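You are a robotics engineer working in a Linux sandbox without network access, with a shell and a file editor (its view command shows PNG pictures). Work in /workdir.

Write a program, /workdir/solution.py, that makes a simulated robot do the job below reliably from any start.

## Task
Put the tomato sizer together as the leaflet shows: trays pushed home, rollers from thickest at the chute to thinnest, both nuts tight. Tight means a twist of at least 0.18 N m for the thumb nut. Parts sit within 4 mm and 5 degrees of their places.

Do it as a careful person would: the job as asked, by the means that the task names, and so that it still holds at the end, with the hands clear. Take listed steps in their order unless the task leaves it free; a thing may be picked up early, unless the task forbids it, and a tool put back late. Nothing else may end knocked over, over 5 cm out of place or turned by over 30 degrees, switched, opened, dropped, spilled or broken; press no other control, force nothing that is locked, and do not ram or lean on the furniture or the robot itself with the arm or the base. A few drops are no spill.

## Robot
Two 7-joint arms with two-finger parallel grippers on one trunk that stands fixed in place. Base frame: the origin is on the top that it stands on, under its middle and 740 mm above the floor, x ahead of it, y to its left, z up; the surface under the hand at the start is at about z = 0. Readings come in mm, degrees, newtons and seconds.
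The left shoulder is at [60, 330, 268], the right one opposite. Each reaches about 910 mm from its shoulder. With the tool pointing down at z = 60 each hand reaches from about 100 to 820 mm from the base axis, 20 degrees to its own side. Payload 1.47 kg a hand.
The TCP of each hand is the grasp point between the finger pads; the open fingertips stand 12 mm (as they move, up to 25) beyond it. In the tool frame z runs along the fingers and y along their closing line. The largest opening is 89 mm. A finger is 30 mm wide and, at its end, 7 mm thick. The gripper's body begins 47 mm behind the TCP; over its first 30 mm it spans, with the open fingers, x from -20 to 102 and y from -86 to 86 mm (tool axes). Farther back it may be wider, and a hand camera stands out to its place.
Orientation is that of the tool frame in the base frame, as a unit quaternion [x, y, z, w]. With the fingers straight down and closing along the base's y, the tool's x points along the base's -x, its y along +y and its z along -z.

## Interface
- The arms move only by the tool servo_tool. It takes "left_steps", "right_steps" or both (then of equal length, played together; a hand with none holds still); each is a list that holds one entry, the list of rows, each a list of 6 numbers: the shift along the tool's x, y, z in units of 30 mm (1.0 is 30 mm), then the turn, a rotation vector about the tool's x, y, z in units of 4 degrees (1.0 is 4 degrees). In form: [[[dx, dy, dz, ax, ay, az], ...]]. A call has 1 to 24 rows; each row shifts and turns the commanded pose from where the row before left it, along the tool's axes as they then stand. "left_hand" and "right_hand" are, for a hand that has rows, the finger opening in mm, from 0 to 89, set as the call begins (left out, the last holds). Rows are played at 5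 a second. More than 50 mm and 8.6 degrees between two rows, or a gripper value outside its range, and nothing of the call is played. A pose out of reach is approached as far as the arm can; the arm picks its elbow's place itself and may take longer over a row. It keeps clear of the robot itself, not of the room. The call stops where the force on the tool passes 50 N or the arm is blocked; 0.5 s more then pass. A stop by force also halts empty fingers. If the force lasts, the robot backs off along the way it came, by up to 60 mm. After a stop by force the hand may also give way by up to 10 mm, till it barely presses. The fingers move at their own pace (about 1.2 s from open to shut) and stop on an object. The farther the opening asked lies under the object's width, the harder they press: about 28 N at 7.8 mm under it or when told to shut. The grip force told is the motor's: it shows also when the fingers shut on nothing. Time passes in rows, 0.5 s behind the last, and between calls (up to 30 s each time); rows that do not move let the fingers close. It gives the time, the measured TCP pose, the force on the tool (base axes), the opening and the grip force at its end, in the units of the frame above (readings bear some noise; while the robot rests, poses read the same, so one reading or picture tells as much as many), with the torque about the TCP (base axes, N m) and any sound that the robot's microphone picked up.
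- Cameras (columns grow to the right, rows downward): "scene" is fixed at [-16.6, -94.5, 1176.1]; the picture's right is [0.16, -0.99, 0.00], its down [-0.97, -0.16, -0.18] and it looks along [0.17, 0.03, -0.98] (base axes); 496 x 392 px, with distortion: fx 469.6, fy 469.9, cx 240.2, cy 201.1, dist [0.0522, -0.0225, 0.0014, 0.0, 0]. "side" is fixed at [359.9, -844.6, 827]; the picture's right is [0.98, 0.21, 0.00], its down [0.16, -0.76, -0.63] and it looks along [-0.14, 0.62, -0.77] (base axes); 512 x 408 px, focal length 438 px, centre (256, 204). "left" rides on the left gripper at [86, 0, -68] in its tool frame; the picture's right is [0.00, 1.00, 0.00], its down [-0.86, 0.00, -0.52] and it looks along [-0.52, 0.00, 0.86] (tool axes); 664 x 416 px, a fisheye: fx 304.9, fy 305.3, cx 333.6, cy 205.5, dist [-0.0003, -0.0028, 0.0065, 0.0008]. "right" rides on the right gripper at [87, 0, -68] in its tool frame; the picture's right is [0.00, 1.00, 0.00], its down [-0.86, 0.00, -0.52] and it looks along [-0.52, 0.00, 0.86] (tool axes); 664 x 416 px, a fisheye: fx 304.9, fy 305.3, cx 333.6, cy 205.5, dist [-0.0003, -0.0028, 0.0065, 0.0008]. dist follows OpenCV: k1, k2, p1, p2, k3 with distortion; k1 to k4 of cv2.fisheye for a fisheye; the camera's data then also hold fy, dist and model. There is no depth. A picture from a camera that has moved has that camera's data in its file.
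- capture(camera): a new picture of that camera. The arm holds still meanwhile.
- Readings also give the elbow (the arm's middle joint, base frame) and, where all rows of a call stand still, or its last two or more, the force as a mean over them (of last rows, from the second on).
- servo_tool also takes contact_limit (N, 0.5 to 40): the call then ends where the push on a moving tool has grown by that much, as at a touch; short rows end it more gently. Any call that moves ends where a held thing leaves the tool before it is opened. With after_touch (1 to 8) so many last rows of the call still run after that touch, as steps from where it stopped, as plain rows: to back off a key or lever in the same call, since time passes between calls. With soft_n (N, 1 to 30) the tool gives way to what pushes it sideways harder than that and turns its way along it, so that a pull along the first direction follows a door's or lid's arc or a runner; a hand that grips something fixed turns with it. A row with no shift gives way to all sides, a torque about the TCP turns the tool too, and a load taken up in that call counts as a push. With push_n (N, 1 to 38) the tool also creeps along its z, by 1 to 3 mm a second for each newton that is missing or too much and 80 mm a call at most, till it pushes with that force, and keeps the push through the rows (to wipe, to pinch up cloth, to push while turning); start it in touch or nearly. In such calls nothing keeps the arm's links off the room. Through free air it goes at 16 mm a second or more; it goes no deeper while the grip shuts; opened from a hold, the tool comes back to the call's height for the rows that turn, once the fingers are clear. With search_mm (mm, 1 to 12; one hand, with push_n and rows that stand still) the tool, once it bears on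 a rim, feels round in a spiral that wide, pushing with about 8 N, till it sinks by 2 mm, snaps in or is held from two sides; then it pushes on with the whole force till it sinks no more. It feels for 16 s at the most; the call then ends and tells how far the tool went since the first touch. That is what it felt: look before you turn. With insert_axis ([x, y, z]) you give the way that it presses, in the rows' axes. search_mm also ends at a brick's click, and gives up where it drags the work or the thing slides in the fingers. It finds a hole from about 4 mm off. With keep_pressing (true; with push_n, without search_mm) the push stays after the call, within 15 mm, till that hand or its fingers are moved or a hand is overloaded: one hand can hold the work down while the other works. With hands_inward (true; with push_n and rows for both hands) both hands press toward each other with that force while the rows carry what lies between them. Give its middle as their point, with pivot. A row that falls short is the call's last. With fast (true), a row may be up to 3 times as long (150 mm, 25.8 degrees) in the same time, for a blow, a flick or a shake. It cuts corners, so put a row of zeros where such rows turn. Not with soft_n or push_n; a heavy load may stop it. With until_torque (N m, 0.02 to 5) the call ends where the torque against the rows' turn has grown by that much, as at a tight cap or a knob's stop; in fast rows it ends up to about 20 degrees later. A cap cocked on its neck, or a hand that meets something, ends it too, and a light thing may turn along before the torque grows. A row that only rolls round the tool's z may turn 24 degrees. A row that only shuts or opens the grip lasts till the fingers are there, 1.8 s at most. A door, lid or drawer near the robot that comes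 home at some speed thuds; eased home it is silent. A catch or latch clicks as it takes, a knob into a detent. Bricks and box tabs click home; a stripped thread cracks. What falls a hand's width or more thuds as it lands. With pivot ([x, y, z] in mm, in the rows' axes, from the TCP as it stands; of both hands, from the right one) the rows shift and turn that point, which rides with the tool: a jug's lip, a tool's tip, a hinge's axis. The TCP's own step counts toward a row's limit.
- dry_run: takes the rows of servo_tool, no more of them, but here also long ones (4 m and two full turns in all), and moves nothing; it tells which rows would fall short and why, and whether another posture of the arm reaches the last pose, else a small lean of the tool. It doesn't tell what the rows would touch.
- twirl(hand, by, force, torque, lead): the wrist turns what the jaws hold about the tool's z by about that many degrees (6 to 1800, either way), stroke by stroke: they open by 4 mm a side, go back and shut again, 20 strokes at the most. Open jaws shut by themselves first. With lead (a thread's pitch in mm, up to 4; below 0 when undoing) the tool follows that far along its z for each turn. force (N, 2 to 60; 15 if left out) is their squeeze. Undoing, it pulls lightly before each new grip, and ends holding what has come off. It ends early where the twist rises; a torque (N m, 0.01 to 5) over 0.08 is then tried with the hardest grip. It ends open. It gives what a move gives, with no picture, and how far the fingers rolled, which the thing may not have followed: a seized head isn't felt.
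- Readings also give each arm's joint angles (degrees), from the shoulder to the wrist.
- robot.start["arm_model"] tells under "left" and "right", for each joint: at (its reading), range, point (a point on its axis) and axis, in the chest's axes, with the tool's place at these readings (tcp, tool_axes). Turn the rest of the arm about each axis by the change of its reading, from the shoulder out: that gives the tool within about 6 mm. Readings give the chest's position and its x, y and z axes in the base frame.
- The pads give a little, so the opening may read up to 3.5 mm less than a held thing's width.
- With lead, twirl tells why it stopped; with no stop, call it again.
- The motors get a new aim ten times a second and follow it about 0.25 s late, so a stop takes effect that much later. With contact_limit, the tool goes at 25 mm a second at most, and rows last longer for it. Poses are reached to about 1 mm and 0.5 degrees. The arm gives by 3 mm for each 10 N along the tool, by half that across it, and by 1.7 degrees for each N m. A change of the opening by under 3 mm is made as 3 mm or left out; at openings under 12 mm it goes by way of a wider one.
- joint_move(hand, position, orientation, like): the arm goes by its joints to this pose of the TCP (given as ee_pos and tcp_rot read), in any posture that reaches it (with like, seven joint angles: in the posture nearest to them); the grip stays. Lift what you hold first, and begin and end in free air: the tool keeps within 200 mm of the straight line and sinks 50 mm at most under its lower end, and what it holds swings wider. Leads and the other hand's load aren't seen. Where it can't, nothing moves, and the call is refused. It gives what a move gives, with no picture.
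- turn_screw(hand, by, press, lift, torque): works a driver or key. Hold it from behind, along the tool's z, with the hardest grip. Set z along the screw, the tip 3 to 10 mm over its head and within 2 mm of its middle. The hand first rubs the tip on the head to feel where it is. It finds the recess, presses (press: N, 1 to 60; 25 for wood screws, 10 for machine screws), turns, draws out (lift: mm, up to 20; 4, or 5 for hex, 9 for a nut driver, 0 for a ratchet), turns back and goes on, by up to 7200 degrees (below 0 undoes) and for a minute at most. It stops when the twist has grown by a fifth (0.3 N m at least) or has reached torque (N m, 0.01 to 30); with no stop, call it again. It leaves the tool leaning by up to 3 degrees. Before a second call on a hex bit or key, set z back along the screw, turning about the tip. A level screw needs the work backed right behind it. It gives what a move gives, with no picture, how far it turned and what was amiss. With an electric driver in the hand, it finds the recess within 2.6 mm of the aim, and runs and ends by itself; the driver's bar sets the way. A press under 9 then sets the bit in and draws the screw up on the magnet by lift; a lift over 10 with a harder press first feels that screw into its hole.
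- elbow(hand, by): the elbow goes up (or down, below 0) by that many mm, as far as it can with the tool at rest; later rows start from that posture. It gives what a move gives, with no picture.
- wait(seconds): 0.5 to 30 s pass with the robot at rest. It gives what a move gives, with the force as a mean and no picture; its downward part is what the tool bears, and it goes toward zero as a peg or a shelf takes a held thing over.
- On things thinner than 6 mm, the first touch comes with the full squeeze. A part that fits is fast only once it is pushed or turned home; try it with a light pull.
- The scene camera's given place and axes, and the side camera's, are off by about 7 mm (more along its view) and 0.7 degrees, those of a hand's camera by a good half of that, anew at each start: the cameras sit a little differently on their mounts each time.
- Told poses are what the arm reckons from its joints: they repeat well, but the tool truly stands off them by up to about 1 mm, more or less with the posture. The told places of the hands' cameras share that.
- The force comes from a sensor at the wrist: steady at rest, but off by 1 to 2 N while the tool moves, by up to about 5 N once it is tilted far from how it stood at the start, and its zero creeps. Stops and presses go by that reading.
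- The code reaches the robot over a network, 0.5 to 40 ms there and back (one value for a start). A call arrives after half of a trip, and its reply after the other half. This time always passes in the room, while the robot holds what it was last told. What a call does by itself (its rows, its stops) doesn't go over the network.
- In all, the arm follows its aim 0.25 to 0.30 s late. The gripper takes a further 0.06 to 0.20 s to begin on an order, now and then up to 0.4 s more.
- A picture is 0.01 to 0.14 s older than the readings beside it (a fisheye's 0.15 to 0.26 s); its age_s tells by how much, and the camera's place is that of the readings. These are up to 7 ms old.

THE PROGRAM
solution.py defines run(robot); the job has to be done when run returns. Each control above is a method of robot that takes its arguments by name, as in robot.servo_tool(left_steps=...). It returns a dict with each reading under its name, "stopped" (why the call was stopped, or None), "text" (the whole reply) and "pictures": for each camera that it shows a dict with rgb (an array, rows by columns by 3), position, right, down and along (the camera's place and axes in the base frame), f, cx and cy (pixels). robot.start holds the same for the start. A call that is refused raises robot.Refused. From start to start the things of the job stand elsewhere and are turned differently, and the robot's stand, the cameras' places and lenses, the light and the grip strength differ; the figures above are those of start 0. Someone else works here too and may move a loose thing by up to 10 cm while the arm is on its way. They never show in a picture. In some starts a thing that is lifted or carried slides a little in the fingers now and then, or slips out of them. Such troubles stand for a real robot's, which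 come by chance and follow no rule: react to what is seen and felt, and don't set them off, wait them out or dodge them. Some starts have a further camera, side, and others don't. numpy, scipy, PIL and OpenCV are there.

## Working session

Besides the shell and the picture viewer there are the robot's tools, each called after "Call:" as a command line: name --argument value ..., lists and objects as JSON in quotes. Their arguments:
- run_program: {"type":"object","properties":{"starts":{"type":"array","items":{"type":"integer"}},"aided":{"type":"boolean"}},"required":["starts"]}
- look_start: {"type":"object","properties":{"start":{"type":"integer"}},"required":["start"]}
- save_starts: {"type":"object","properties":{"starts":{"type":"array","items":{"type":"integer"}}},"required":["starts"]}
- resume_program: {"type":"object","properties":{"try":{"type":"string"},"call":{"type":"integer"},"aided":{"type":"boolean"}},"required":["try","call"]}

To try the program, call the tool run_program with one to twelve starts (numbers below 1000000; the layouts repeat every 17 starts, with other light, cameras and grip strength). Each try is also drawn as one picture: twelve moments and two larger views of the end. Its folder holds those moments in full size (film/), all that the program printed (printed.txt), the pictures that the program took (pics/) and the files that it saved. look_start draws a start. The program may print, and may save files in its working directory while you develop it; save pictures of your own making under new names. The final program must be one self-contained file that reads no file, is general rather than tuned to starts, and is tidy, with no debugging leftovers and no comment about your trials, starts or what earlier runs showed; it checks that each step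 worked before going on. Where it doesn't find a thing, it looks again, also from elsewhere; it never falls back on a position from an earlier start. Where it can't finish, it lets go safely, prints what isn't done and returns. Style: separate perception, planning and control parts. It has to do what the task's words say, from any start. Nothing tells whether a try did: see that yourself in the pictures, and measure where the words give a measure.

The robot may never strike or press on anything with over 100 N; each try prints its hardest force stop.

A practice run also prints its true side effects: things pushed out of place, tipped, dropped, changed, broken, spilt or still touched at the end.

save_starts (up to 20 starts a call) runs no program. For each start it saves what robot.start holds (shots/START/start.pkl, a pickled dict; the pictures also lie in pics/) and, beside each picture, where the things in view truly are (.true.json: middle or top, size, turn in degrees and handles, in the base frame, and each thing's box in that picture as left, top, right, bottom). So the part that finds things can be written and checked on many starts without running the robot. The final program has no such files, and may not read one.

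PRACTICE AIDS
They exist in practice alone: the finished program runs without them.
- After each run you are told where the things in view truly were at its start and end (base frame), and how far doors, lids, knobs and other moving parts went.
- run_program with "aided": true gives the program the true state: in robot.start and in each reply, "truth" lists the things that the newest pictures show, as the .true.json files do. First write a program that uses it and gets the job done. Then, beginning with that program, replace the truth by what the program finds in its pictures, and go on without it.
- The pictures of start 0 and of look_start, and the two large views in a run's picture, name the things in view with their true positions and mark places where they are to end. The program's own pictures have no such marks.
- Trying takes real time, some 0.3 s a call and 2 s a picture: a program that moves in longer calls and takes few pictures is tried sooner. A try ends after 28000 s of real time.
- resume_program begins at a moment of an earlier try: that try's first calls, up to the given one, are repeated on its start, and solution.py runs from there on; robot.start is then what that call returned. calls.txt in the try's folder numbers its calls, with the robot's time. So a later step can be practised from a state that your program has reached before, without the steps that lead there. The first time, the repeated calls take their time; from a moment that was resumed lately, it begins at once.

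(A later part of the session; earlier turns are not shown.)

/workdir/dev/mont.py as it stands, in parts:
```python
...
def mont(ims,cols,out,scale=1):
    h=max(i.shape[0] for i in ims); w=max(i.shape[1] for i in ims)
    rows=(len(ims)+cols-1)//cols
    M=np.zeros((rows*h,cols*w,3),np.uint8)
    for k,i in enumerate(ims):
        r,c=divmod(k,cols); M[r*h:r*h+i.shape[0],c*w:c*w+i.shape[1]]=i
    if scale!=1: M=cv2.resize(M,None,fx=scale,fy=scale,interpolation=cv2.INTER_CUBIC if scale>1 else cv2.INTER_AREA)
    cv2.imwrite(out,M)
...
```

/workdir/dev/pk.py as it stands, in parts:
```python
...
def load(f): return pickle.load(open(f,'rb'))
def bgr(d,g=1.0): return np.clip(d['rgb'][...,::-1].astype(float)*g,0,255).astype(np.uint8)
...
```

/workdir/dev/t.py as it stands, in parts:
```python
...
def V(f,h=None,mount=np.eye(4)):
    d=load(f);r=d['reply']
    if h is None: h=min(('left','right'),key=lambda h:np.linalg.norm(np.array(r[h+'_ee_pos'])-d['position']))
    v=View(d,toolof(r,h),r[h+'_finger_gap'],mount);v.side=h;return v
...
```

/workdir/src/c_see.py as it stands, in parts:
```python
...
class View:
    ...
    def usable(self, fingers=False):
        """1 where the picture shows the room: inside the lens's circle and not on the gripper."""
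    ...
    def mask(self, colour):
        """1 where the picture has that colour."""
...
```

```bash
cd /workdir && cat src/c_see.py dev/t.py dev/t1.py dev/ff.py dev/ctl0.py
```

```text
# =============================================================================
# Perception
# =============================================================================

class View:
    """One picture and its camera. mount corrects the told pose of the camera."""

    def __init__(self, picture, tool=None, gap=None, mount=np.eye(4)):
        self.picture, self.tool, self.gap, self.mount = picture, tool, gap, mount
        self.told = shift(*picture["position"])
        axes = np.array([picture["right"], picture["down"], picture["along"]], float).T
        self.told[:3, :3] = Rotation.from_matrix(axes).as_matrix()
        self.focal = np.array([picture["f"], picture.get("fy", picture["f"])])
        self.centre = np.array([picture["cx"], picture["cy"]])
        rgb = picture["rgb"].astype(np.float32)
        plain = rgb[(rgb.min(axis=2) > 30) & (rgb.max(axis=2) < 240)]
        self.rgb = cv2.GaussianBlur(rgb / np.median(plain / plain.mean(axis=1)[:, None], axis=0), (0, 0), 0.7)
        self.grey = self.rgb.mean(axis=2)
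        self.level = float(np.median(plain))
        self.hsv = cv2.cvtColor(self.rgb, cv2.COLOR_RGB2HSV)
        self._cache = {}

    @property
    def pose(self):
        return self.told @ self.mount

    def pixels(self, points):
        """Projects points that are given in the camera's axes."""
        k = self.picture.get("dist")
        if self.picture.get("model") == "fisheye":
            radius = np.maximum(np.linalg.norm(points[..., :2], axis=-1), 1e-9)
            t = np.minimum(np.arctan2(radius, points[..., 2]), 1.5)
            bent = t * (1 + k[0] * t ** 2 + k[1] * t ** 4 + k[2] * t ** 6 + k[3] * t ** 8)
            return self.centre + self.focal * points[..., :2] * (bent / radius)[..., None]
        flat = points[..., :2] / np.maximum(points[..., 2:], 1e-3)
        if k is not None:
            r2 = np.minimum((flat ** 2).sum(axis=-1, keepdims=True), 1.0)
            flat = flat * (1 + k[0] * r2 + k[1] * r2 ** 2)
        return self.centre + self.focal * flat

    def project(self, points):
        return self.pixels(apply(inverse(self.pose), points))

    @staticmethod
    def sample(image, pixels):
        """Image values at a two-dimensional array of pixel positions; zero outside."""
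        return cv2.remap(image, pixels.astype(np.float32), None, cv2.INTER_LINEAR)

    def plan(self, image, grid):
        """The image as it falls on the points of a level grid."""
        return self.sample(image, self.project(grid))

    def usable(self, fingers=False):
        """1 where the picture shows the room: inside the lens's circle and not on the gripper."""
        if ("usable", fingers) not in self._cache:
            mask = np.zeros(self.grey.shape, np.float32)
            mask[3:-3, 3:-3] = 1
            if self.tool is not None:
                rows, columns = np.indices(mask.shape)
                mask[np.hypot(columns - self.centre[0], rows - self.centre[1]) > 1.08 * self.focal[0]] = 0
                if not fingers:
                    for bounds in gripper_boxes(self.gap)[:-4]:
                        corners = self.project(apply(self.tool, box_points(bounds, 25)))
                        hull = cv2.convexHull(np.round(corners).astype(np.int32))
                        cv2.fillConvexPoly(mask, hull, 0)
                    mask = cv2.erode(mask, np.ones((5, 5)))
            self._cache["usable", fingers] = mask
        return self._cache["usable", fingers]

    def mask(self, colour):
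        """1 where the picture has that colour."""
        if colour not in self._cache:
            hue, saturation, value = cv2.split(self.hsv)
            if colour == "black":
                around = cv2.blur(cv2.morphologyEx(self.grey, cv2.MORPH_CLOSE, np.ones((101, 101))), (31, 31))
                found = (value < 0.55 * np.minimum(around, 1.15 * self.level)) & (saturation < 0.4)
            else:
                middle, spread = HUES[colour]
                found = (np.abs(wrap(hue - middle)) < spread) & (saturation > 0.36) & (value * saturation > 9)
            self._cache[colour] = found.astype(np.float32)
        return self._cache[colour]

    def channel(self, colour):
        """An image that steps up from the background onto a thing of that colour."""
        if colour is None:
            return self.grey
        if colour == "black":
            return -self.hsv[..., 2]
        pure = cv2.cvtColor(np.float32([[[HUES[colour][0], 1, 1]]]), cv2.COLOR_HSV2RGB)[0, 0]
        return self.rgb @ unit(pure - pure.mean())


@dataclass
class Term:
    """A model seen in a view. place maps the unknowns to its pose in the camera's axes."""
    view: View
    model: object
    place: object
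    colour: str = None
    fingers: bool = False

    def match(self, unknowns, reach):
        """Looks across each model edge for the nearest clear edge in the picture."""
        view, pose = self.view, self.place(unknowns)
        points, along, inward = self.model.edges(inverse(pose)[:3, 3])
        spot = view.pixels(apply(pose, points))
        tangent = unit(view.pixels(apply(pose, points + 0.2 * along)) - spot)
        normal = tangent[:, ::-1] * [1, -1]
        normal *= np.sign(((view.pixels(apply(pose, points + 0.2 * inward)) - spot) * normal).sum(axis=1))[:, None]
        self.total, self.expected = max(len(points), 1), 0
        self.points, self.spot, self.normal, self.weight = points[:0], spot[:0], normal[:0], np.zeros(0)
        if not len(points):
            return
        seen = view.sample(view.usable(self.fingers), spot[:, None])[:, 0] > 0.99
        self.expected = int(seen.sum())
        if not seen.any():
            return
        points, spot, tangent, normal = points[seen], spot[seen], tangent[seen], normal[seen]
        offsets = np.arange(-reach - 1.5, reach + 1.6, 0.5)
        across = spot[:, None] + offsets[:, None] * normal[:, None]
        image = view.channel(self.colour)
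        profile = sum(view.sample(image, across + k * tangent[:, None]) for k in (-1, 0, 1)) / 3
        slope = (profile[:, 4:] - profile[:, :-4]) / 2
        offsets, across = offsets[2:-2], across[:, 2:-2]
        score = slope * np.exp(-offsets ** 2 / (6 * reach ** 2))
        score[:, 1:-1] *= (slope[:, 1:-1] >= slope[:, 2:]) & (slope[:, 1:-1] >= slope[:, :-2])
        if self.colour:
            mask = view.mask(self.colour)
            score *= view.sample(mask, across + 2.5 * normal[:, None]) > 0.5
            score *= view.sample(mask, across - 3.0 * normal[:, None]) < 0.5
        if not self.fingers:
            score *= view.sample(view.usable(), across) > 0.99
        best, rows = score[:, 1:-1].argmax(axis=1) + 1, np.arange(len(points))
        before, peak, after = (slope[rows, best + k] for k in (-1, 0, 1))
        offset = offsets[best] + 0.25 * np.clip((after - before) / np.maximum(2 * peak - before - after, 1e-6), -1, 1)
        found = score[rows, best] > 1.5
        self.points, self.normal = points[found], normal[found]
        self.spot = (spot + offset[:, None] * normal)[found]
        self.weight = np.minimum(peak[found] / 7, 1.0)

    def errors(self, unknowns):
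        spot = self.view.pixels(apply(self.place(unknowns), self.points))
        return ((spot - self.spot) * self.normal).sum(axis=1)

    def support(self, unknowns, tolerance=1.3):
        """The share of the visible edges that the picture confirms."""
        return float((np.abs(self.errors(unknowns)) < tolerance).sum() / max(self.expected, 8))


def fit(terms, spread, reaches):
    """Robust least squares on edge distances; spread is each unknown's prior deviation."""
    spread = np.array(spread, float)
    unknowns, free = np.zeros(len(spread)), np.flatnonzero(spread)
    prior = np.diag(spread[free] ** -2)
    nudges = 1e-3 * np.eye(len(spread))[free]

    def errors(values):
        return np.concatenate([term.errors(values) for term in terms])

    for reach in reaches:
        for term in terms:
            term.match(unknowns, reach)
        trust = np.concatenate([term.weight for term in terms]) ** 2
        now = errors(unknowns)
        slopes = np.array([errors(unknowns + nudge) - now for nudge in nudges]).T / 1e-3
        for _ in range(3):
            weighted = slopes.T * trust / (1 + (3 * now / reach) ** 2)
            change = np.linalg.solve(weighted @ slopes + prior, weighted @ now + prior @ unknowns[free])
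            unknowns[free] -= change
            now = now - slopes @ change
    return unknowns
import sys,glob,json,time; sys.path.insert(0,'/workdir/dev')
from pk import load,mont,bgr
from sol import *
np.set_printoptions(precision=2,suppress=True,linewidth=220)
def toolof(r,h):
    T=shift(*r[h+'_ee_pos']);T[:3,:3]=Rotation.from_quat(r[h+'_tcp_rot']).as_matrix();return T
def V(f,h=None,mount=np.eye(4)):
    d=load(f);r=d['reply']
    if h is None: h=min(('left','right'),key=lambda h:np.linalg.norm(np.array(r[h+'_ee_pos'])-d['position']))
    v=View(d,toolof(r,h),r[h+'_finger_gap'],mount);v.side=h;return v
def draw(v,items,sc=2,g=1.3,mask=True):
    im=bgr(v.picture,g)
    if mask: im[v.usable()<.5]//=2;im[v.usable()<.5]+=np.uint8([40,0,40])
    im=cv2.resize(im,None,fx=sc,fy=sc,interpolation=cv2.INTER_CUBIC)
    for m,T in items:
        P=m.edges((inverse(T)@v.pose)[:3,3])[0]
        for p in v.project(apply(T,P)): cv2.circle(im,tuple((np.clip((p+.5)*sc-.5,-99,9999)*16).astype(int).tolist()),16,(255,255,0) if getattr(m,'colour','')!='blue' else (0,255,255),-1,shift=4)
    return np.ascontiguousarray(im[::-1,::-1])
from t import *
vs=[V(f'runs/004_start0/fr{i}.pkl') for i in range(17) if i!=12]+[V(f'runs/004_start0/fl{i}.pkl') for i in range(5)]
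rel=[inverse(v.tool)@v.told for v in vs];M=shift(86.7,0,-68)@turn(z=90)@turn(x=-31.14)
print(np.array([six_of(inverse(M)@r) for r in rel]).std(0),np.array([six_of(inverse(M)@r) for r in rel]).mean(0))
cal=np.load('dev/cal0.npy');W=sizer_wireframe();F=shift(349.5,-105,0)
for mode in(0,1):
    for v in vs:
        if mode: v.told=v.tool@M
        v.mount=step(cal[int(v.side=='left')]);v._cache={}
    def pl(v,k):
        o=6+6*int(v.side=='left');return lambda x:inverse(shift(*x[18+6*k:21+6*k])@v.told@v.mount@step(x[o:o+6])@turn(*x[21+6*k:24+6*k]))@F@step(x[:6])
    t0=time.time();T=[Term(v,W,pl(v,k)) for k,v in enumerate(vs)]
    x=fit(T,[9,9,9,.01,.01,2]+[5,5,9,1,1,1]*2+[.5,.5,.5,.1,.1,.1]*len(vs),(5,3,2,2))
    print(time.time()-t0,x[:6],cal[0]+x[6:12],cal[1]+x[12:18],'per view',x[18:].reshape(-1,6).std(0));print(np.array([t.support(x) for t in T]))
import sys,json,glob; sys.path.insert(0,'dev')
from pk import *
np.set_printoptions(precision=1,suppress=True,linewidth=200)
res=2.
def templ(yaw):
    n=150;S=4;im=np.zeros((n*S,n*S),np.uint8);R=Rot.from_euler('z',yaw,degrees=True).as_matrix()[:2,:2]
    e=[-125,-91,-77,-35,-21,21,35,77,91,125]
    for s in(-1,1):
        for i in range(5):
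            P=np.array([[s*44,e[2*i]],[s*60,e[2*i]],[s*60,e[2*i+1]],[s*44,e[2*i+1]]])@R.T
            cv2.fillConvexPoly(im,np.round((P/res+n/2)*S).astype(int),255)
    t=cv2.GaussianBlur(cv2.resize(im,(n,n),interpolation=cv2.INTER_AREA).astype(np.float32)/255,(0,0),.7)
    g=np.dstack([cv2.Sobel(t,-1,1,0),cv2.Sobel(t,-1,0,1)]);return g/np.linalg.norm(g,axis=2).sum()
T={y:templ(y) for y in range(-30,31,2)}
for s in range(17):
    d=load(f'shots/{s}/start.pkl');out=[]
    for c,p in d['pictures'].items():
        im=np.log(warp(p,[50,-800,80],[1,0,0],[0,1,0],350,600,res).astype(np.float32).min(2)+10);im=cv2.GaussianBlur(im,(0,0),.7)
        g=np.dstack([cv2.Sobel(im,-1,1,0),cv2.Sobel(im,-1,0,1)])/8;g/=np.linalg.norm(g,axis=2)[...,None]+.02
        best=max((lambda m:(m[1],50+(m[3][0]+75)*res,-800+(m[3][1]+75)*res,y))(cv2.minMaxLoc(cv2.matchTemplate(g,t,cv2.TM_CCORR))) for y,t in T.items())
        out.append(f'{c} {best[0]:.2f} {best[1]:.0f},{best[2]:.0f},{best[3]}')
    Tr={tuple(t['centre']):t for f in glob.glob(f'shots/{s}/pics/*.true.json') for t in json.load(open(f))['things'] if t['name']=='catch tray'}
    o=[]
    for t in Tr.values():
        a=np.radians(t['yaw']+90);q=np.array(t['centre'][:2])-52*np.array([np.cos(a),np.sin(a)]);v=q-[60,-330]
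        o.append(f"r{np.hypot(*v):.0f} w{(t['yaw']+90-np.degrees(np.arctan2(v[1],v[0])))%360-360:.0f}")
    print(s,' | '.join(out),o)
import pickle
np.set_printoptions(precision=1,suppress=True,linewidth=200)
class A:
    def __init__(s,robot,side):
        s.robot=robot;s.side=side;s.sign=1 if side=='right' else -1;s.sh=np.array([60,-330*s.sign]);s.read(robot.start);s.aim=s.pose
    def read(s,r):
        s.reply=r;h=s.side;s.pose=shift(*r[h+'_ee_pos']);s.pose[:3,:3]=Rotation.from_quat(r[h+'_tcp_rot']).as_matrix()
        s.force=np.array(r[h+'_contact_force']);s.gap=r[h+'_finger_gap'];s.j=r[h+'_joint angles']
    def play(s,poses,grip=None,tag=None,free=True,**kw):
        for i in range(0,len(poses),24):
            c=poses[i:i+24];rows=[(six_of(inverse(a)@b)/[30,30,30,4,4,4]).tolist() for a,b in zip([s.aim]+c,c)]
            a={s.side+'_steps':[rows]}
            if grip is not None:a[s.side+'_hand']=grip
            s.read(s.robot.servo_tool(**a,**kw));s.aim=c[-1]
            if s.reply['stopped'] or 'push_n' in kw or 'soft_n' in kw: s.aim=s.pose
            elif free:
                e=six_of(inverse(s.pose)@s.aim);lim=np.array([.6]*3+[.33]*3);s.aim=s.pose@step(np.clip(e,-lim,lim))
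                if abs(e).max()>4: print('SHORT',e)
            if s.reply['stopped']: break
        if tag: s.show(tag,poses[-1])
    def show(s,tag,t=None):
        t=s.aim if t is None else t
        ex=[l[:230] for l in s.reply['text'].split('\n') if not l.startswith(('time','left_','right_','chest','left joints','right joints'))]
        print(tag,'t',s.reply['time'],np.round(s.j).astype(int) if tag[0]=='J' else '',s.pose[:3,3],'e',s.pose[:3,3]-t[:3,3],six_of(s.pose@inverse(t))[3:],'F',s.force,s.reply[s.side+'_ft_torque'],'gap',s.gap,s.reply[s.side+'_grasp_force'],[e.replace('the force on the tool changed by as much as was asked; the commanded pose now lies on the row\'s line, as far along as the tool got','touch') for e in ex])
    def go(s,t,length=40,**kw): s.play(line(s.aim,t,length),**kw)
    def by(s,x=0,y=0,z=0,length=40,**kw): s.go(shift(x,y,z)@s.aim,length,**kw)
    def grip(s,g,**kw): s.play([s.aim],g,free=False,**kw)
    def polar(s,t):
        v=t[:2,3]-s.sh;yaw,lean=yaw_and_lean(t);az=bearing(v);return np.r_[np.hypot(*v),az,t[2,3],s.sign*(yaw-az),lean]
    def travel(s,t,z=200,**kw):
        a=s.polar(s.aim);b=s.polar(t);a[3]=-180-s.j[6]+wrap(a[3]+180+s.j[6]);b[3]=-178+wrap(b[3]+178)
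        z=max(z,a[2],b[2]);P=[]
        up=shift(z=z-a[2])@s.aim;a[2]=z;b[2]=z
        n=int(max(abs(a[0]-b[0])/30,abs(a[1]-b[1])*max(a[0],b[0])/57/30,abs(b[1]-a[1]+s.sign*(b[3]-a[3]))/6.5,abs(a[4:]-b[4:]).max()/4))+1
        for k in range(n):
            q=a+(b-a)*(k+1)/n;P.append(shift(*(s.sh+q[0]*np.array([np.cos(np.radians(q[1])),np.sin(np.radians(q[1]))])),z)@turn(z=q[1]+s.sign*q[3])@turn(*q[4:])@DOWN)
        s.play(line(s.aim,up,40)+P+line(P[-1],t,40),**kw);s.go(t)
    def shot(s,name,cam=None):
        cam=cam or s.side
        s.read(s.robot.wait(seconds=.5));c=s.robot.capture(camera=cam);d=dict(c['pictures'][cam]);d['reply']={k:v for k,v in s.reply.items() if k!='pictures'};d['truth']=c.get('truth')
        pickle.dump(d,open(name+'.pkl','wb'))
```

```bash
cd /workdir && cat solution.py; cat dev/pk.py dev/mont.py; ls shots shots/0 shots/0/pics; cat shots/0/pics/*scene.true.json | head -c 5000
```

```text
"""Assembles the tomato sizer: trays, rollers, keeper bars, thumb nuts.

Units are mm, degrees and newtons. Poses are 4 x 4 matrices in the base frame.
The file has four parts: geometry and models, perception, planning, control.
"""
import itertools
from dataclasses import dataclass, field

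import cv2
import numpy as np
from scipy.spatial.transform import Rotation


# =============================================================================
# Geometry
# =============================================================================

def shift(x=0.0, y=0.0, z=0.0):
    pose = np.eye(4)
    pose[:3, 3] = x, y, z
    return pose


def turn(x=0.0, y=0.0, z=0.0):
    """Rotation given as a rotation vector in degrees."""
    pose = np.eye(4)
    pose[:3, :3] = Rotation.from_rotvec([x, y, z], degrees=True).as_matrix()
    return pose


def step(six):
    return shift(*six[:3]) @ turn(*six[3:])


def six_of(pose):
    return np.r_[pose[:3, 3], Rotation.from_matrix(pose[:3, :3]).as_rotvec(degrees=True)]


def inverse(pose):
    result = np.eye(4)
    result[:3, :3] = pose[:3, :3].T
    result[:3, 3] = -pose[:3, :3].T @ pose[:3, 3]
    return result


def apply(pose, points):
    return np.asarray(points, float) @ pose[:3, :3].T + pose[:3, 3]


def unit(vectors):
    return vectors / np.maximum(np.linalg.norm(vectors, axis=-1, keepdims=True), 1e-9)


def wrap(angle, period=360.0):
    return (angle + period / 2) % period - period / 2


def bearing(vector):
    return float(np.degrees(np.arctan2(vector[1], vector[0])))


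def distance(a, b):
    """Level distance between the origins of two poses."""
    return float(np.linalg.norm(a[:2, 3] - b[:2, 3]))


def slant(pose, axis=2):
    """Angle between one axis of a pose and the vertical."""
    return float(np.degrees(np.arccos(np.clip(pose[2, axis], -1, 1))))


DOWN = turn(y=180)


def hand_pose(position, yaw=0.0, pitch=0.0):
    """Fingers down, the camera looking along yaw; pitch swings the fingers that way."""
    return shift(*position) @ turn(z=yaw) @ turn(y=-pitch) @ DOWN


def yaw_and_lean(tool):
    """Splits a tool's orientation into turn(z=yaw) @ turn(*lean) @ DOWN."""
    x, y, z, w = Rotation.from_matrix((tool @ DOWN)[:3, :3]).as_quat()
    yaw = wrap(2 * np.degrees(np.arctan2(z, w)))
    return yaw, six_of(turn(z=-yaw) @ tool @ DOWN)[3:5]


def line(start, end, length, angle=8.0):
    """Poses along the straight way from start to end, the start left out."""
    change = six_of(inverse(start) @ end)
    count = max(1, int(np.ceil(max(np.linalg.norm(change[:3]) / length,
                                   np.linalg.norm(change[3:]) / angle))))
    return [start @ step(change * (k + 1) / count) for k in range(count)]
import pickle
np.set_printoptions(precision=1,suppress=True,linewidth=200)
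class A:
    def __init__(s,robot,side):
        s.robot=robot;s.side=side;s.sign=1 if side=='right' else -1;s.sh=np.array([60,-330*s.sign]);s.read(robot.start);s.aim=s.pose
    def read(s,r):
        s.reply=r;h=s.side;s.pose=shift(*r[h+'_ee_pos']);s.pose[:3,:3]=Rotation.from_quat(r[h+'_tcp_rot']).as_matrix()
        s.force=np.array(r[h+'_contact_force']);s.gap=r[h+'_finger_gap'];s.j=r[h+'_joint angles']
    def play(s,poses,grip=None,tag=None,free=True,**kw):
        for i in range(0,len(poses),24):
            c=poses[i:i+24];rows=[(six_of(inverse(a)@b)/[30,30,30,4,4,4]).tolist() for a,b in zip([s.aim]+c,c)]
            a={s.side+'_steps':[rows]}
            if grip is not None:a[s.side+'_hand']=grip
            s.read(s.robot.servo_tool(**a,**kw));s.aim=c[-1]
            if s.reply['stopped'] or 'push_n' in kw or 'soft_n' in kw: s.aim=s.pose
            elif free:
                e=six_of(inverse(s.pose)@s.aim);lim=np.array([.6]*3+[.33]*3);s.aim=s.pose@step(np.clip(e,-lim,lim))
                if abs(e).max()>4: print('SHORT',e)
            if s.reply['stopped']: break
        if tag: s.show(tag,poses[-1])
    def show(s,tag,t=None):
        t=s.aim if t is None else t
        ex=[l[:230] for l in s.reply['text'].split('\n') if not l.startswith(('time','left_','right_','chest','left joints','right joints'))]
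        print(tag,'t',s.reply['time'],np.round(s.j).astype(int) if tag[0]=='J' else '',s.pose[:3,3],'e',s.pose[:3,3]-t[:3,3],six_of(s.pose@inverse(t))[3:],'F',s.force,s.reply[s.side+'_ft_torque'],'gap',s.gap,s.reply[s.side+'_grasp_force'],[e.replace('the force on the tool changed by as much as was asked; the commanded pose now lies on the row\'s line, as far along as the tool got','touch') for e in ex])
    def go(s,t,length=40,**kw): s.play(line(s.aim,t,length),**kw)
    def by(s,x=0,y=0,z=0,length=40,**kw): s.go(shift(x,y,z)@s.aim,length,**kw)
    def grip(s,g,**kw): s.play([s.aim],g,free=False,**kw)
    def polar(s,t):
        v=t[:2,3]-s.sh;yaw,lean=yaw_and_lean(t);az=bearing(v);return np.r_[np.hypot(*v),az,t[2,3],s.sign*(yaw-az),lean]
    def travel(s,t,z=200,**kw):
        a=s.polar(s.aim);b=s.polar(t);a[3]=-180-s.j[6]+wrap(a[3]+180+s.j[6]);b[3]=-178+wrap(b[3]+178)
        z=max(z,a[2],b[2]);P=[]
        up=shift(z=z-a[2])@s.aim;a[2]=z;b[2]=z
        n=int(max(abs(a[0]-b[0])/30,abs(a[1]-b[1])*max(a[0],b[0])/57/30,abs(b[1]-a[1]+s.sign*(b[3]-a[3]))/6.5,abs(a[4:]-b[4:]).max()/4))+1
        for k in range(n):
            q=a+(b-a)*(k+1)/n;P.append(shift(*(s.sh+q[0]*np.array([np.cos(np.radians(q[1])),np.sin(np.radians(q[1]))])),z)@turn(z=q[1]+s.sign*q[3])@turn(*q[4:])@DOWN)
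        s.play(line(s.aim,up,40)+P+line(P[-1],t,40),**kw);s.go(t)
    def shot(s,name,cam=None):
        cam=cam or s.side
        s.read(s.robot.wait(seconds=.5));c=s.robot.capture(camera=cam);d=dict(c['pictures'][cam]);d['reply']={k:v for k,v in s.reply.items() if k!='pictures'};d['truth']=c.get('truth')
        pickle.dump(d,open(name+'.pkl','wb'))
def run(robot):
    L=A(robot,'left');R=A(robot,'right');F=shift(349.3,-105,0)@turn(z=.1)
    L.travel(hand_pose([330,350,250],20))
    T=shift(366,-418,0)@turn(z=-92);G=hand_pose([0,0,28.5])
    R.travel(shift(z=50)@T@G,grip=36);R.shot('b0');R.go(T@G,15);R.grip(0,tag='grip');R.shot('b1')
    S=F@shift(-52,0,78)@turn(z=-90)
    R.travel(shift(z=28)@S@G,150,tag='Jhover');R.shot('b2');R.go(shift(z=-3)@S@G,2,contact_limit=4,tag='down');R.shot('b3')
    if R.pose[2,3]>108: 
        R.play([R.aim]*3,push_n=8,search_mm=4,tag='search')
    R.grip(26,tag='open');R.by(z=70,grip=89);R.shot('b4')
    R.travel(hand_pose([300,-450,250],-70))
    T=shift(475,181,0)@turn(z=30);G=hand_pose([0,0,29])
    L.travel(shift(z=50)@T@G,grip=50);L.shot('n0');L.go(T@G,15);L.grip(0,tag='grip');L.shot('n1')
    S=F@shift(-52,0,90)@turn(z=90)
    L.travel(shift(z=20)@S@G,190,tag='Jhover');L.shot('n2');L.go(shift(z=-3)@S@G,2,contact_limit=3,tag='down');L.shot('n3')
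    L.play([L.aim]*3,push_n=5,tag='press',free=False)
    for i in range(4):
        L.read(robot.twirl(hand='left',by=900,lead=1.0,torque=0.3));L.aim=L.pose;L.show('Jtwirl');print(L.reply['text'].split('\n')[-4:])
    L.by(z=60,grip=89);L.shot('n4')
    L.travel(F@hand_pose([-150,0,110],0,40));L.shot('n5')
import pickle,cv2,numpy as np,sys
sys.path.insert(0,'/workdir/dev')
from mont import mont
def load(f): return pickle.load(open(f,'rb'))
def bgr(d,g=1.0): return np.clip(d['rgb'][...,::-1].astype(float)*g,0,255).astype(np.uint8)
def project(d,P):
    P=np.asarray(P,float); Q=(P-np.array(d['position']))@np.array([d['right'],d['down'],d['along']]).T
    r=np.hypot(Q[...,0],Q[...,1]); m=d.get('model')
    if m=='fisheye':
        t=np.arctan2(r,Q[...,2]);k=d['dist'];td=t*(1+k[0]*t**2+k[1]*t**4+k[2]*t**6+k[3]*t**8)
        s=td/np.maximum(r,1e-9); x=Q[...,0]*s;y=Q[...,1]*s
    else:
        x=Q[...,0]/Q[...,2];y=Q[...,1]/Q[...,2]
        if m=='radial':
            k=d['dist'];r2=x*x+y*y;s=1+k[0]*r2+k[1]*r2**2+k[4]*r2**3
            x,y=x*s+2*k[2]*x*y+k[3]*(r2+2*x*x),y*s+k[2]*(r2+2*y*y)+2*k[3]*x*y
    return np.stack([d['cx']+d['f']*x,d['cy']+d.get('fy',d['f'])*y],-1)
def warp(d,o,u,v,w,h,res,g=1.0):
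    a,b=np.meshgrid(np.arange(w)*res,np.arange(h)*res)
    uv=project(d,np.array(o,float)+a[...,None]*np.array(u,float)+b[...,None]*np.array(v,float)).astype(np.float32)
    return cv2.remap(bgr(d,g),uv[...,0],uv[...,1],cv2.INTER_CUBIC)
def ray(d,uv):
    uv=np.asarray(uv,float); x=(uv[...,0]-d['cx'])/d['f']; y=(uv[...,1]-d['cy'])/d.get('fy',d['f'])
    td=np.hypot(x,y); t=td.copy(); k=d['dist']
    for _ in range(10): t=td/(1+k[0]*t**2+k[1]*t**4+k[2]*t**6+k[3]*t**8)
    s=np.sin(t)/np.maximum(td,1e-9)
    return np.stack([x*s,y*s,np.cos(t)],-1)@np.array([d['right'],d['down'],d['along']])
def tri(obs):
    A=np.zeros((3,3));b=np.zeros(3)
    for d,uv in obs:
        r=ray(d,uv);M=np.eye(3)-np.outer(r,r);A+=M;b+=M@np.array(d['position'])
    p=np.linalg.solve(A,b)
    return p,[float(np.round(np.linalg.norm(project(d,p)-uv),1)) for d,uv in obs]
from scipy.spatial.transform import Rotation as Rot
def corr(d,c):
    A=np.array([d['right'],d['down'],d['along']]).T
    e=dict(d); e['position']=np.array(d['position'])+A@c[:3]
    B=A@Rot.from_rotvec(np.radians(c[3:6])).as_matrix(); e['right'],e['down'],e['along']=B.T
    return e
def grid(im,o,res,step=10,lab=20):
    im=im.copy();h,w=im.shape[:2]
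    for ax,n in ((0,w),(1,h)):
        a,s=o[ax]
        lo,hi=sorted((a,a+s*n*res))
        for t in np.arange(np.ceil(lo/step)*step,hi,step):
            p=int(round((t-a)/s/res))
            if ax==0:
                cv2.line(im,(p,0),(p,6),(0,255,255),1)
                for q in range(0,h,12): im[q,min(p,w-1)]=(0,255,255)
                if t%lab==0: cv2.putText(im,f'{t:.0f}',(p-12,18),0,.4,(0,0,255),1)
            else:
                for q in range(0,w,12): im[min(p,h-1),q]=(0,255,255)
                if t%lab==0: cv2.putText(im,f'{t:.0f}',(0,p+4),0,.4,(0,0,255),1)
    return im
import cv2,sys,numpy as np
def mont(ims,cols,out,scale=1):
    h=max(i.shape[0] for i in ims); w=max(i.shape[1] for i in ims)
    rows=(len(ims)+cols-1)//cols
    M=np.zeros((rows*h,cols*w,3),np.uint8)
    for k,i in enumerate(ims):
        r,c=divmod(k,cols); M[r*h:r*h+i.shape[0],c*w:c*w+i.shape[1]]=i
    if scale!=1: M=cv2.resize(M,None,fx=scale,fy=scale,interpolation=cv2.INTER_CUBIC if scale>1 else cv2.INTER_AREA)
    cv2.imwrite(out,M)
if __name__=='__main__':
    mont([cv2.imread(f) for f in sys.argv[4:]],int(sys.argv[2]),sys.argv[1],float(sys.argv[3]))
shots:
0
1
10
11
12
13
14
15
16
2
3
4
5
6
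7
8
9

shots/0:
pics
start.pkl

shots/0/pics:
000_left.json
000_left.png
000_left.true.json
000_right.json
000_right.png
000_right.true.json
000_scene.json
000_scene.png
000_scene.true.json
000_side.json
000_side.png
000_side.true.json
{"time_s": 0.0, "things": [{"name": "catch tray", "centre": [262.0, -387.0, 17.0], "size": [50.0, 134.0, 34.0], "yaw": -93.0, "tilt": 0, "foot_top_z": [0.0, 34.0], "box": [365, 176, 395, 232]}, {"name": "catch tray", "centre": [179.0, -525.0, 17.0], "size": [50.0, 134.0, 34.0], "yaw": -21.0, "tilt": 0, "foot_top_z": [0.0, 34.0], "box": [402, 224, 463, 264]}, {"name": "catch tray", "centre": [118.0, -190.0, 17.0], "size": [50.0, 134.0, 34.0], "yaw": 42.0, "tilt": 0, "foot_top_z": [0.0, 34.0], "box": [265, 232, 317, 273]}, {"name": "thickest roller", "centre": [286.0, 252.0, 30.0], "size": [40.0, 124.0, 40.0], "yaw": -117.0, "tilt": 11, "foot_top_z": [6.0, 53.0], "box": [113, 136, 146, 176]}, {"name": "thick roller", "centre": [338.0, 355.0, 30.0], "size": [34.0, 124.0, 34.0], "yaw": -117.0, "tilt": 11, "foot_top_z": [10.0, 50.0], "box": [77, 110, 111, 149]}, {"name": "thin roller", "centre": [259.0, 200.0, 30.0], "size": [28.0, 124.0, 28.0], "yaw": -117.0, "tilt": 11, "foot_top_z": [14.0, 46.0], "box": [131, 148, 164, 189]}, {"name": "thinnest roller", "centre": [312.0, 304.0, 30.0], "size": [22.0, 124.0, 22.0], "yaw": -117.0, "tilt": 11, "foot_top_z": [17.0, 43.0], "box": [95, 123, 128, 162]}, {"name": "keeper bar", "centre": [366.0, -418.0, 6.0], "size": [250.0, 16.0, 12.0], "yaw": -92.0, "tilt": 0, "foot_top_z": [0.0, 12.0], "box": [345, 156, 435, 179]}, {"name": "keeper bar", "centre": [420.0, -410.0, 6.0], "size": [250.0, 16.0, 12.0], "yaw": -89.0, "tilt": 0, "foot_top_z": [0.0, 12.0], "box": [345, 137, 445, 158]}, {"name": "thumb nut",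 "centre": [395.0, 95.0, 9.0], "size": [28.0, 28.0, 17.0], "yaw": 100.0, "tilt": 0, "foot_top_z": [0.0, 17.0], "box": [193, 121, 203, 132]}, {"name": "thumb nut", "centre": [475.0, 181.0, 9.0], "size": [28.0, 28.0, 17.0], "yaw": 122.0, "tilt": 0, "foot_top_z": [0.0, 17.0], "box": [167, 87, 172, 99]}, {"name": "leaflet", "centre": [579.0, -105.0, 133.0], "size": [420.0, 193.0, 265.0], "yaw": -90.0, "tilt": 0, "foot_top_z": [0.0, 265.0], "box": [201, -1, 365, 120]}, {"name": "roller rack", "centre": [299.0, 277.0, 17.0], "size": [220.0, 120.0, 34.0], "yaw": -117.0, "tilt": 0, "foot_top_z": [0.0, 34.0], "box": [72, 108, 171, 195]}]}
```

View /workdir/start0/pics/000_scene.png

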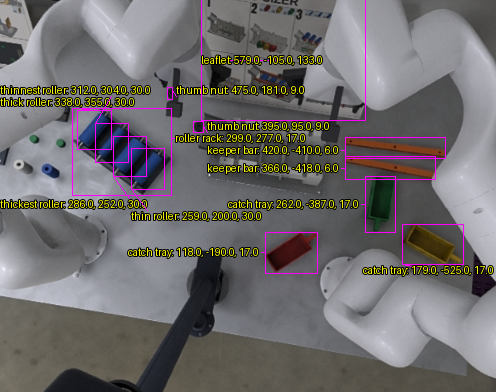

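View /workdir/start0/pics/000_right.png

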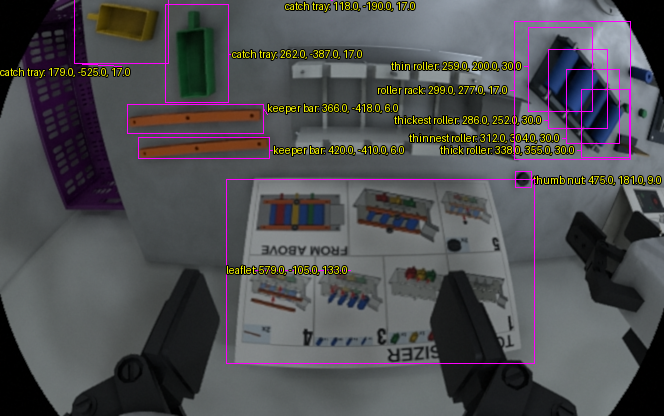

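```bash
cd /workdir && cat > dev/lay.py <<'E'
import json,glob,numpy as np
for s in range(17):
    T={}
    for f in glob.glob(f'shots/{s}/pics/*.true.json'):
        for t in json.load(open(f))['things']: T[(t['name'],tuple(t['centre']))]=t
    print(s,[p.split('_')[-1][:-4] for p in glob.glob(f'shots/{s}/pics/*.png')],'; '.join(f"{k[0].replace('catch ','').replace('keeper ','').replace('thumb ','')} {k[1][0]:.0f},{k[1][1]:.0f},{t['yaw']:.0f}" for k,t in sorted(T.items()) if 'roller' not in k[0] or 'rack' in k[0]))
E
python3 dev/lay.py; python3 dev/mont.py v/m1.png 3 1 shots/{1,2,3,10,12,15}/pics/000_scene.png
```

```text
0 ['scene', 'left', 'right', 'side'] tray 118,-190,42; tray 179,-525,-21; tray 262,-387,-93; bar 366,-418,-92; bar 420,-410,-89; leaflet 579,-105,-90; roller rack 299,277,-117; nut 395,95,100; nut 475,181,122
1 ['scene', 'left', 'right', 'side'] tray 203,-415,134; tray 238,-776,154; tray 297,-609,-89; bar 417,-622,-98; bar 480,-620,94; peel plate 425,225,-90; plate stand 425,225,-90; retaining cap 345,190,-90; roller rack 211,-30,-50; nut 439,-84,-82; nut 643,-34,125
2 ['scene', 'left', 'right', 'side'] tray 201,-246,-101; tray 227,-96,-99; tray 264,-367,-132; bar 405,-337,-93; bar 446,-304,-91; leaflet 591,58,-87; roller rack 223,270,-105; nut 557,415,-143; nut 587,341,25
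3 ['scene', 'left', 'right', 'side'] tray 80,-499,-105; tray 198,-207,23; tray 343,-479,-14; bar 420,-462,-91; bar 475,-492,-90; leaflet 610,-175,-90; roller rack 243,189,-127; nut 473,47,103; nut 495,176,-45
4 ['scene', 'left', 'right', 'side'] tray 220,-467,63; tray 252,-316,53; tray 292,-624,-40; bar 420,-456,-85; bar 614,-536,-133; leaflet 621,-173,-87; roller rack 193,125,-106; nut 323,175,-98; nut 422,74,35
5 ['scene', 'left', 'right', 'side'] tray 171,-119,143; tray 198,-286,-112; tray 400,-244,-117; bar 338,-413,-11; bar 524,-348,-93; leaflet 606,23,-90; peel plate 425,625,-90; retaining cap 345,590,-90; roller rack 269,342,-65; nut 457,387,-148; nut 531,285,-97
6 ['scene', 'left', 'right', 'side'] tray 161,-108,-135; tray 256,-358,-69; tray 343,-504,10; bar 433,-405,-83; bar 492,-313,-95; leaflet 629,-55,-90; roller rack 272,236,-74; nut 395,342,36; nut 429,163,133
7 ['scene', 'left', 'right', 'side'] tray 159,-193,152; tray 227,-510,-79; tray 314,-376,-103; bar 419,-382,-94; bar 513,-385,-71; leaflet 603,-33,-87; roller rack 242,246,-86; nut 342,186,83; nut 366,336,87
8 ['scene', 'left', 'right', 'side'] tray 134,-47,-144; tray 251,-298,91; tray 303,-431,81; bar 403,-318,-92; bar 547,-344,147; leaflet 624,-2,-92; roller rack 334,324,-85; nut 455,437,145; nut 457,203,172
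9 ['scene', 'left', 'right', 'side'] tray 238,-189,29; tray 310,-572,-103; tray 312,-436,-118; bar 424,-502,-92; bar 567,-514,-137; leaflet 629,-155,-90; roller rack 208,149,-94; nut 390,139,-124; nut 439,211,127
10 ['scene', 'left', 'right', 'side'] tray 192,-828,-62; tray 192,-560,-73; tray 354,-751,93; bar 460,-761,-88; bar 501,-768,-89; peel plate 425,125,-90; plate stand 425,125,-90; retaining cap 345,90,-90; roller rack 204,-132,-77; nut 467,-205,-90; nut 511,-132,-165
11 ['scene', 'left', 'right', 'side'] tray 85,-104,-103; tray 211,-471,62; tray 219,-307,46; bar 382,-380,-104; bar 471,-368,86; leaflet 546,11,-92; roller rack 186,148,-109; nut 368,318,98; nut 406,226,-90
12 ['scene', 'left', 'right', 'side'] tray 116,-714,-162; tray 252,-640,91; tray 342,-869,-139; bar 463,-767,-76; bar 569,-777,111; peel plate 425,125,-90; retaining cap 345,90,-90; roller rack 243,-123,-55; nut 412,-209,-140; nut 568,-112,41
13 ['scene', 'left', 'right', 'side'] tray 206,-208,111; tray 232,-315,86; tray 283,-450,77; bar 410,-360,-90; bar 576,-394,-134; leaflet 598,-59,-99; peel plate 425,525,-90; retaining cap 345,490,-90; roller rack 376,308,-77; nut 547,206,-57; nut 609,234,-99
14 ['scene', 'left', 'right', 'side'] tray 187,-518,-95; tray 219,-309,-164; tray 237,-699,57; bar 400,-572,-90; bar 588,-604,-145; leaflet 621,-260,-89; roller rack 186,-61,-97; nut 350,91,14; nut 481,55,147
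15 ['scene', 'left', 'right', 'side'] tray 218,-332,-117; tray 247,-462,-99; tray 281,-569,-95; bar 444,-505,-88; bar 486,-289,-90; leaflet 621,-172,-92; retaining cap 345,390,-90; roller rack 240,166,-60; nut 448,130,54; nut 540,132,142
16 ['scene', 'left', 'right', 'side'] tray 104,-479,-103; tray 130,-179,-152; tray 207,-370,-71; bar 337,-446,-90; bar 466,-488,36; leaflet 567,-126,-89; roller rack 247,231,-120; nut 387,122,12; nut 558,194,-98
```

View /workdir/v/m1.png

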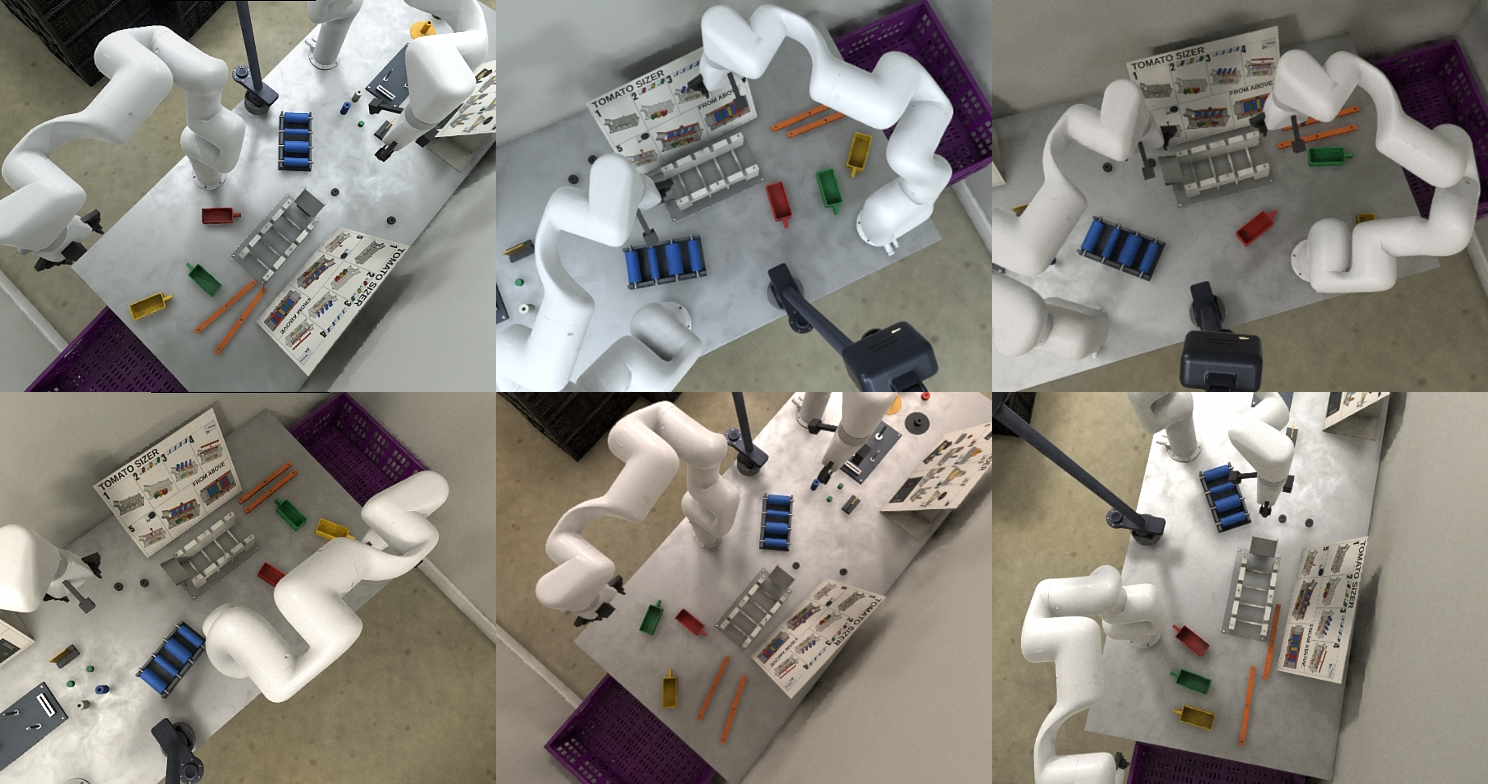

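```bash
cd /workdir && cat src/a_base.py src/b_models.py src/c_see.py > dev/sol.py && cat > dev/t2.py <<'E'
from t import *
fs=[f'runs/004_start0/{n}.pkl' for n in 'tr0 tr2 bar0 bar1 rack0 rack3 nut0 nut2 g0'.split()]+[f'runs/008_start0/{n}.pkl' for n in 't0 t1 t2'.split()]
ims=[]
col={'red':(0,0,255),'orange':(0,140,255),'yellow':(0,255,255),'green':(0,255,0),'blue':(255,100,0),'black':(255,0,255)}
for f in fs:
    v=V(f);im=bgr(v.picture,1.3)
    im[v.usable()<.5]//=2
    for c,k in col.items():
        m=(v.mask(c)*v.usable()).astype(np.uint8)
        cs,_=cv2.findContours(m,cv2.RETR_LIST,cv2.CHAIN_APPROX_NONE);cv2.drawContours(im,cs,-1,k,1)
    ims.append(np.ascontiguousarray(im[::-1,::-1]))
mont(ims,3,'v/m2.png')
E
python3 dev/t2.py
```

```text
(no output)
```

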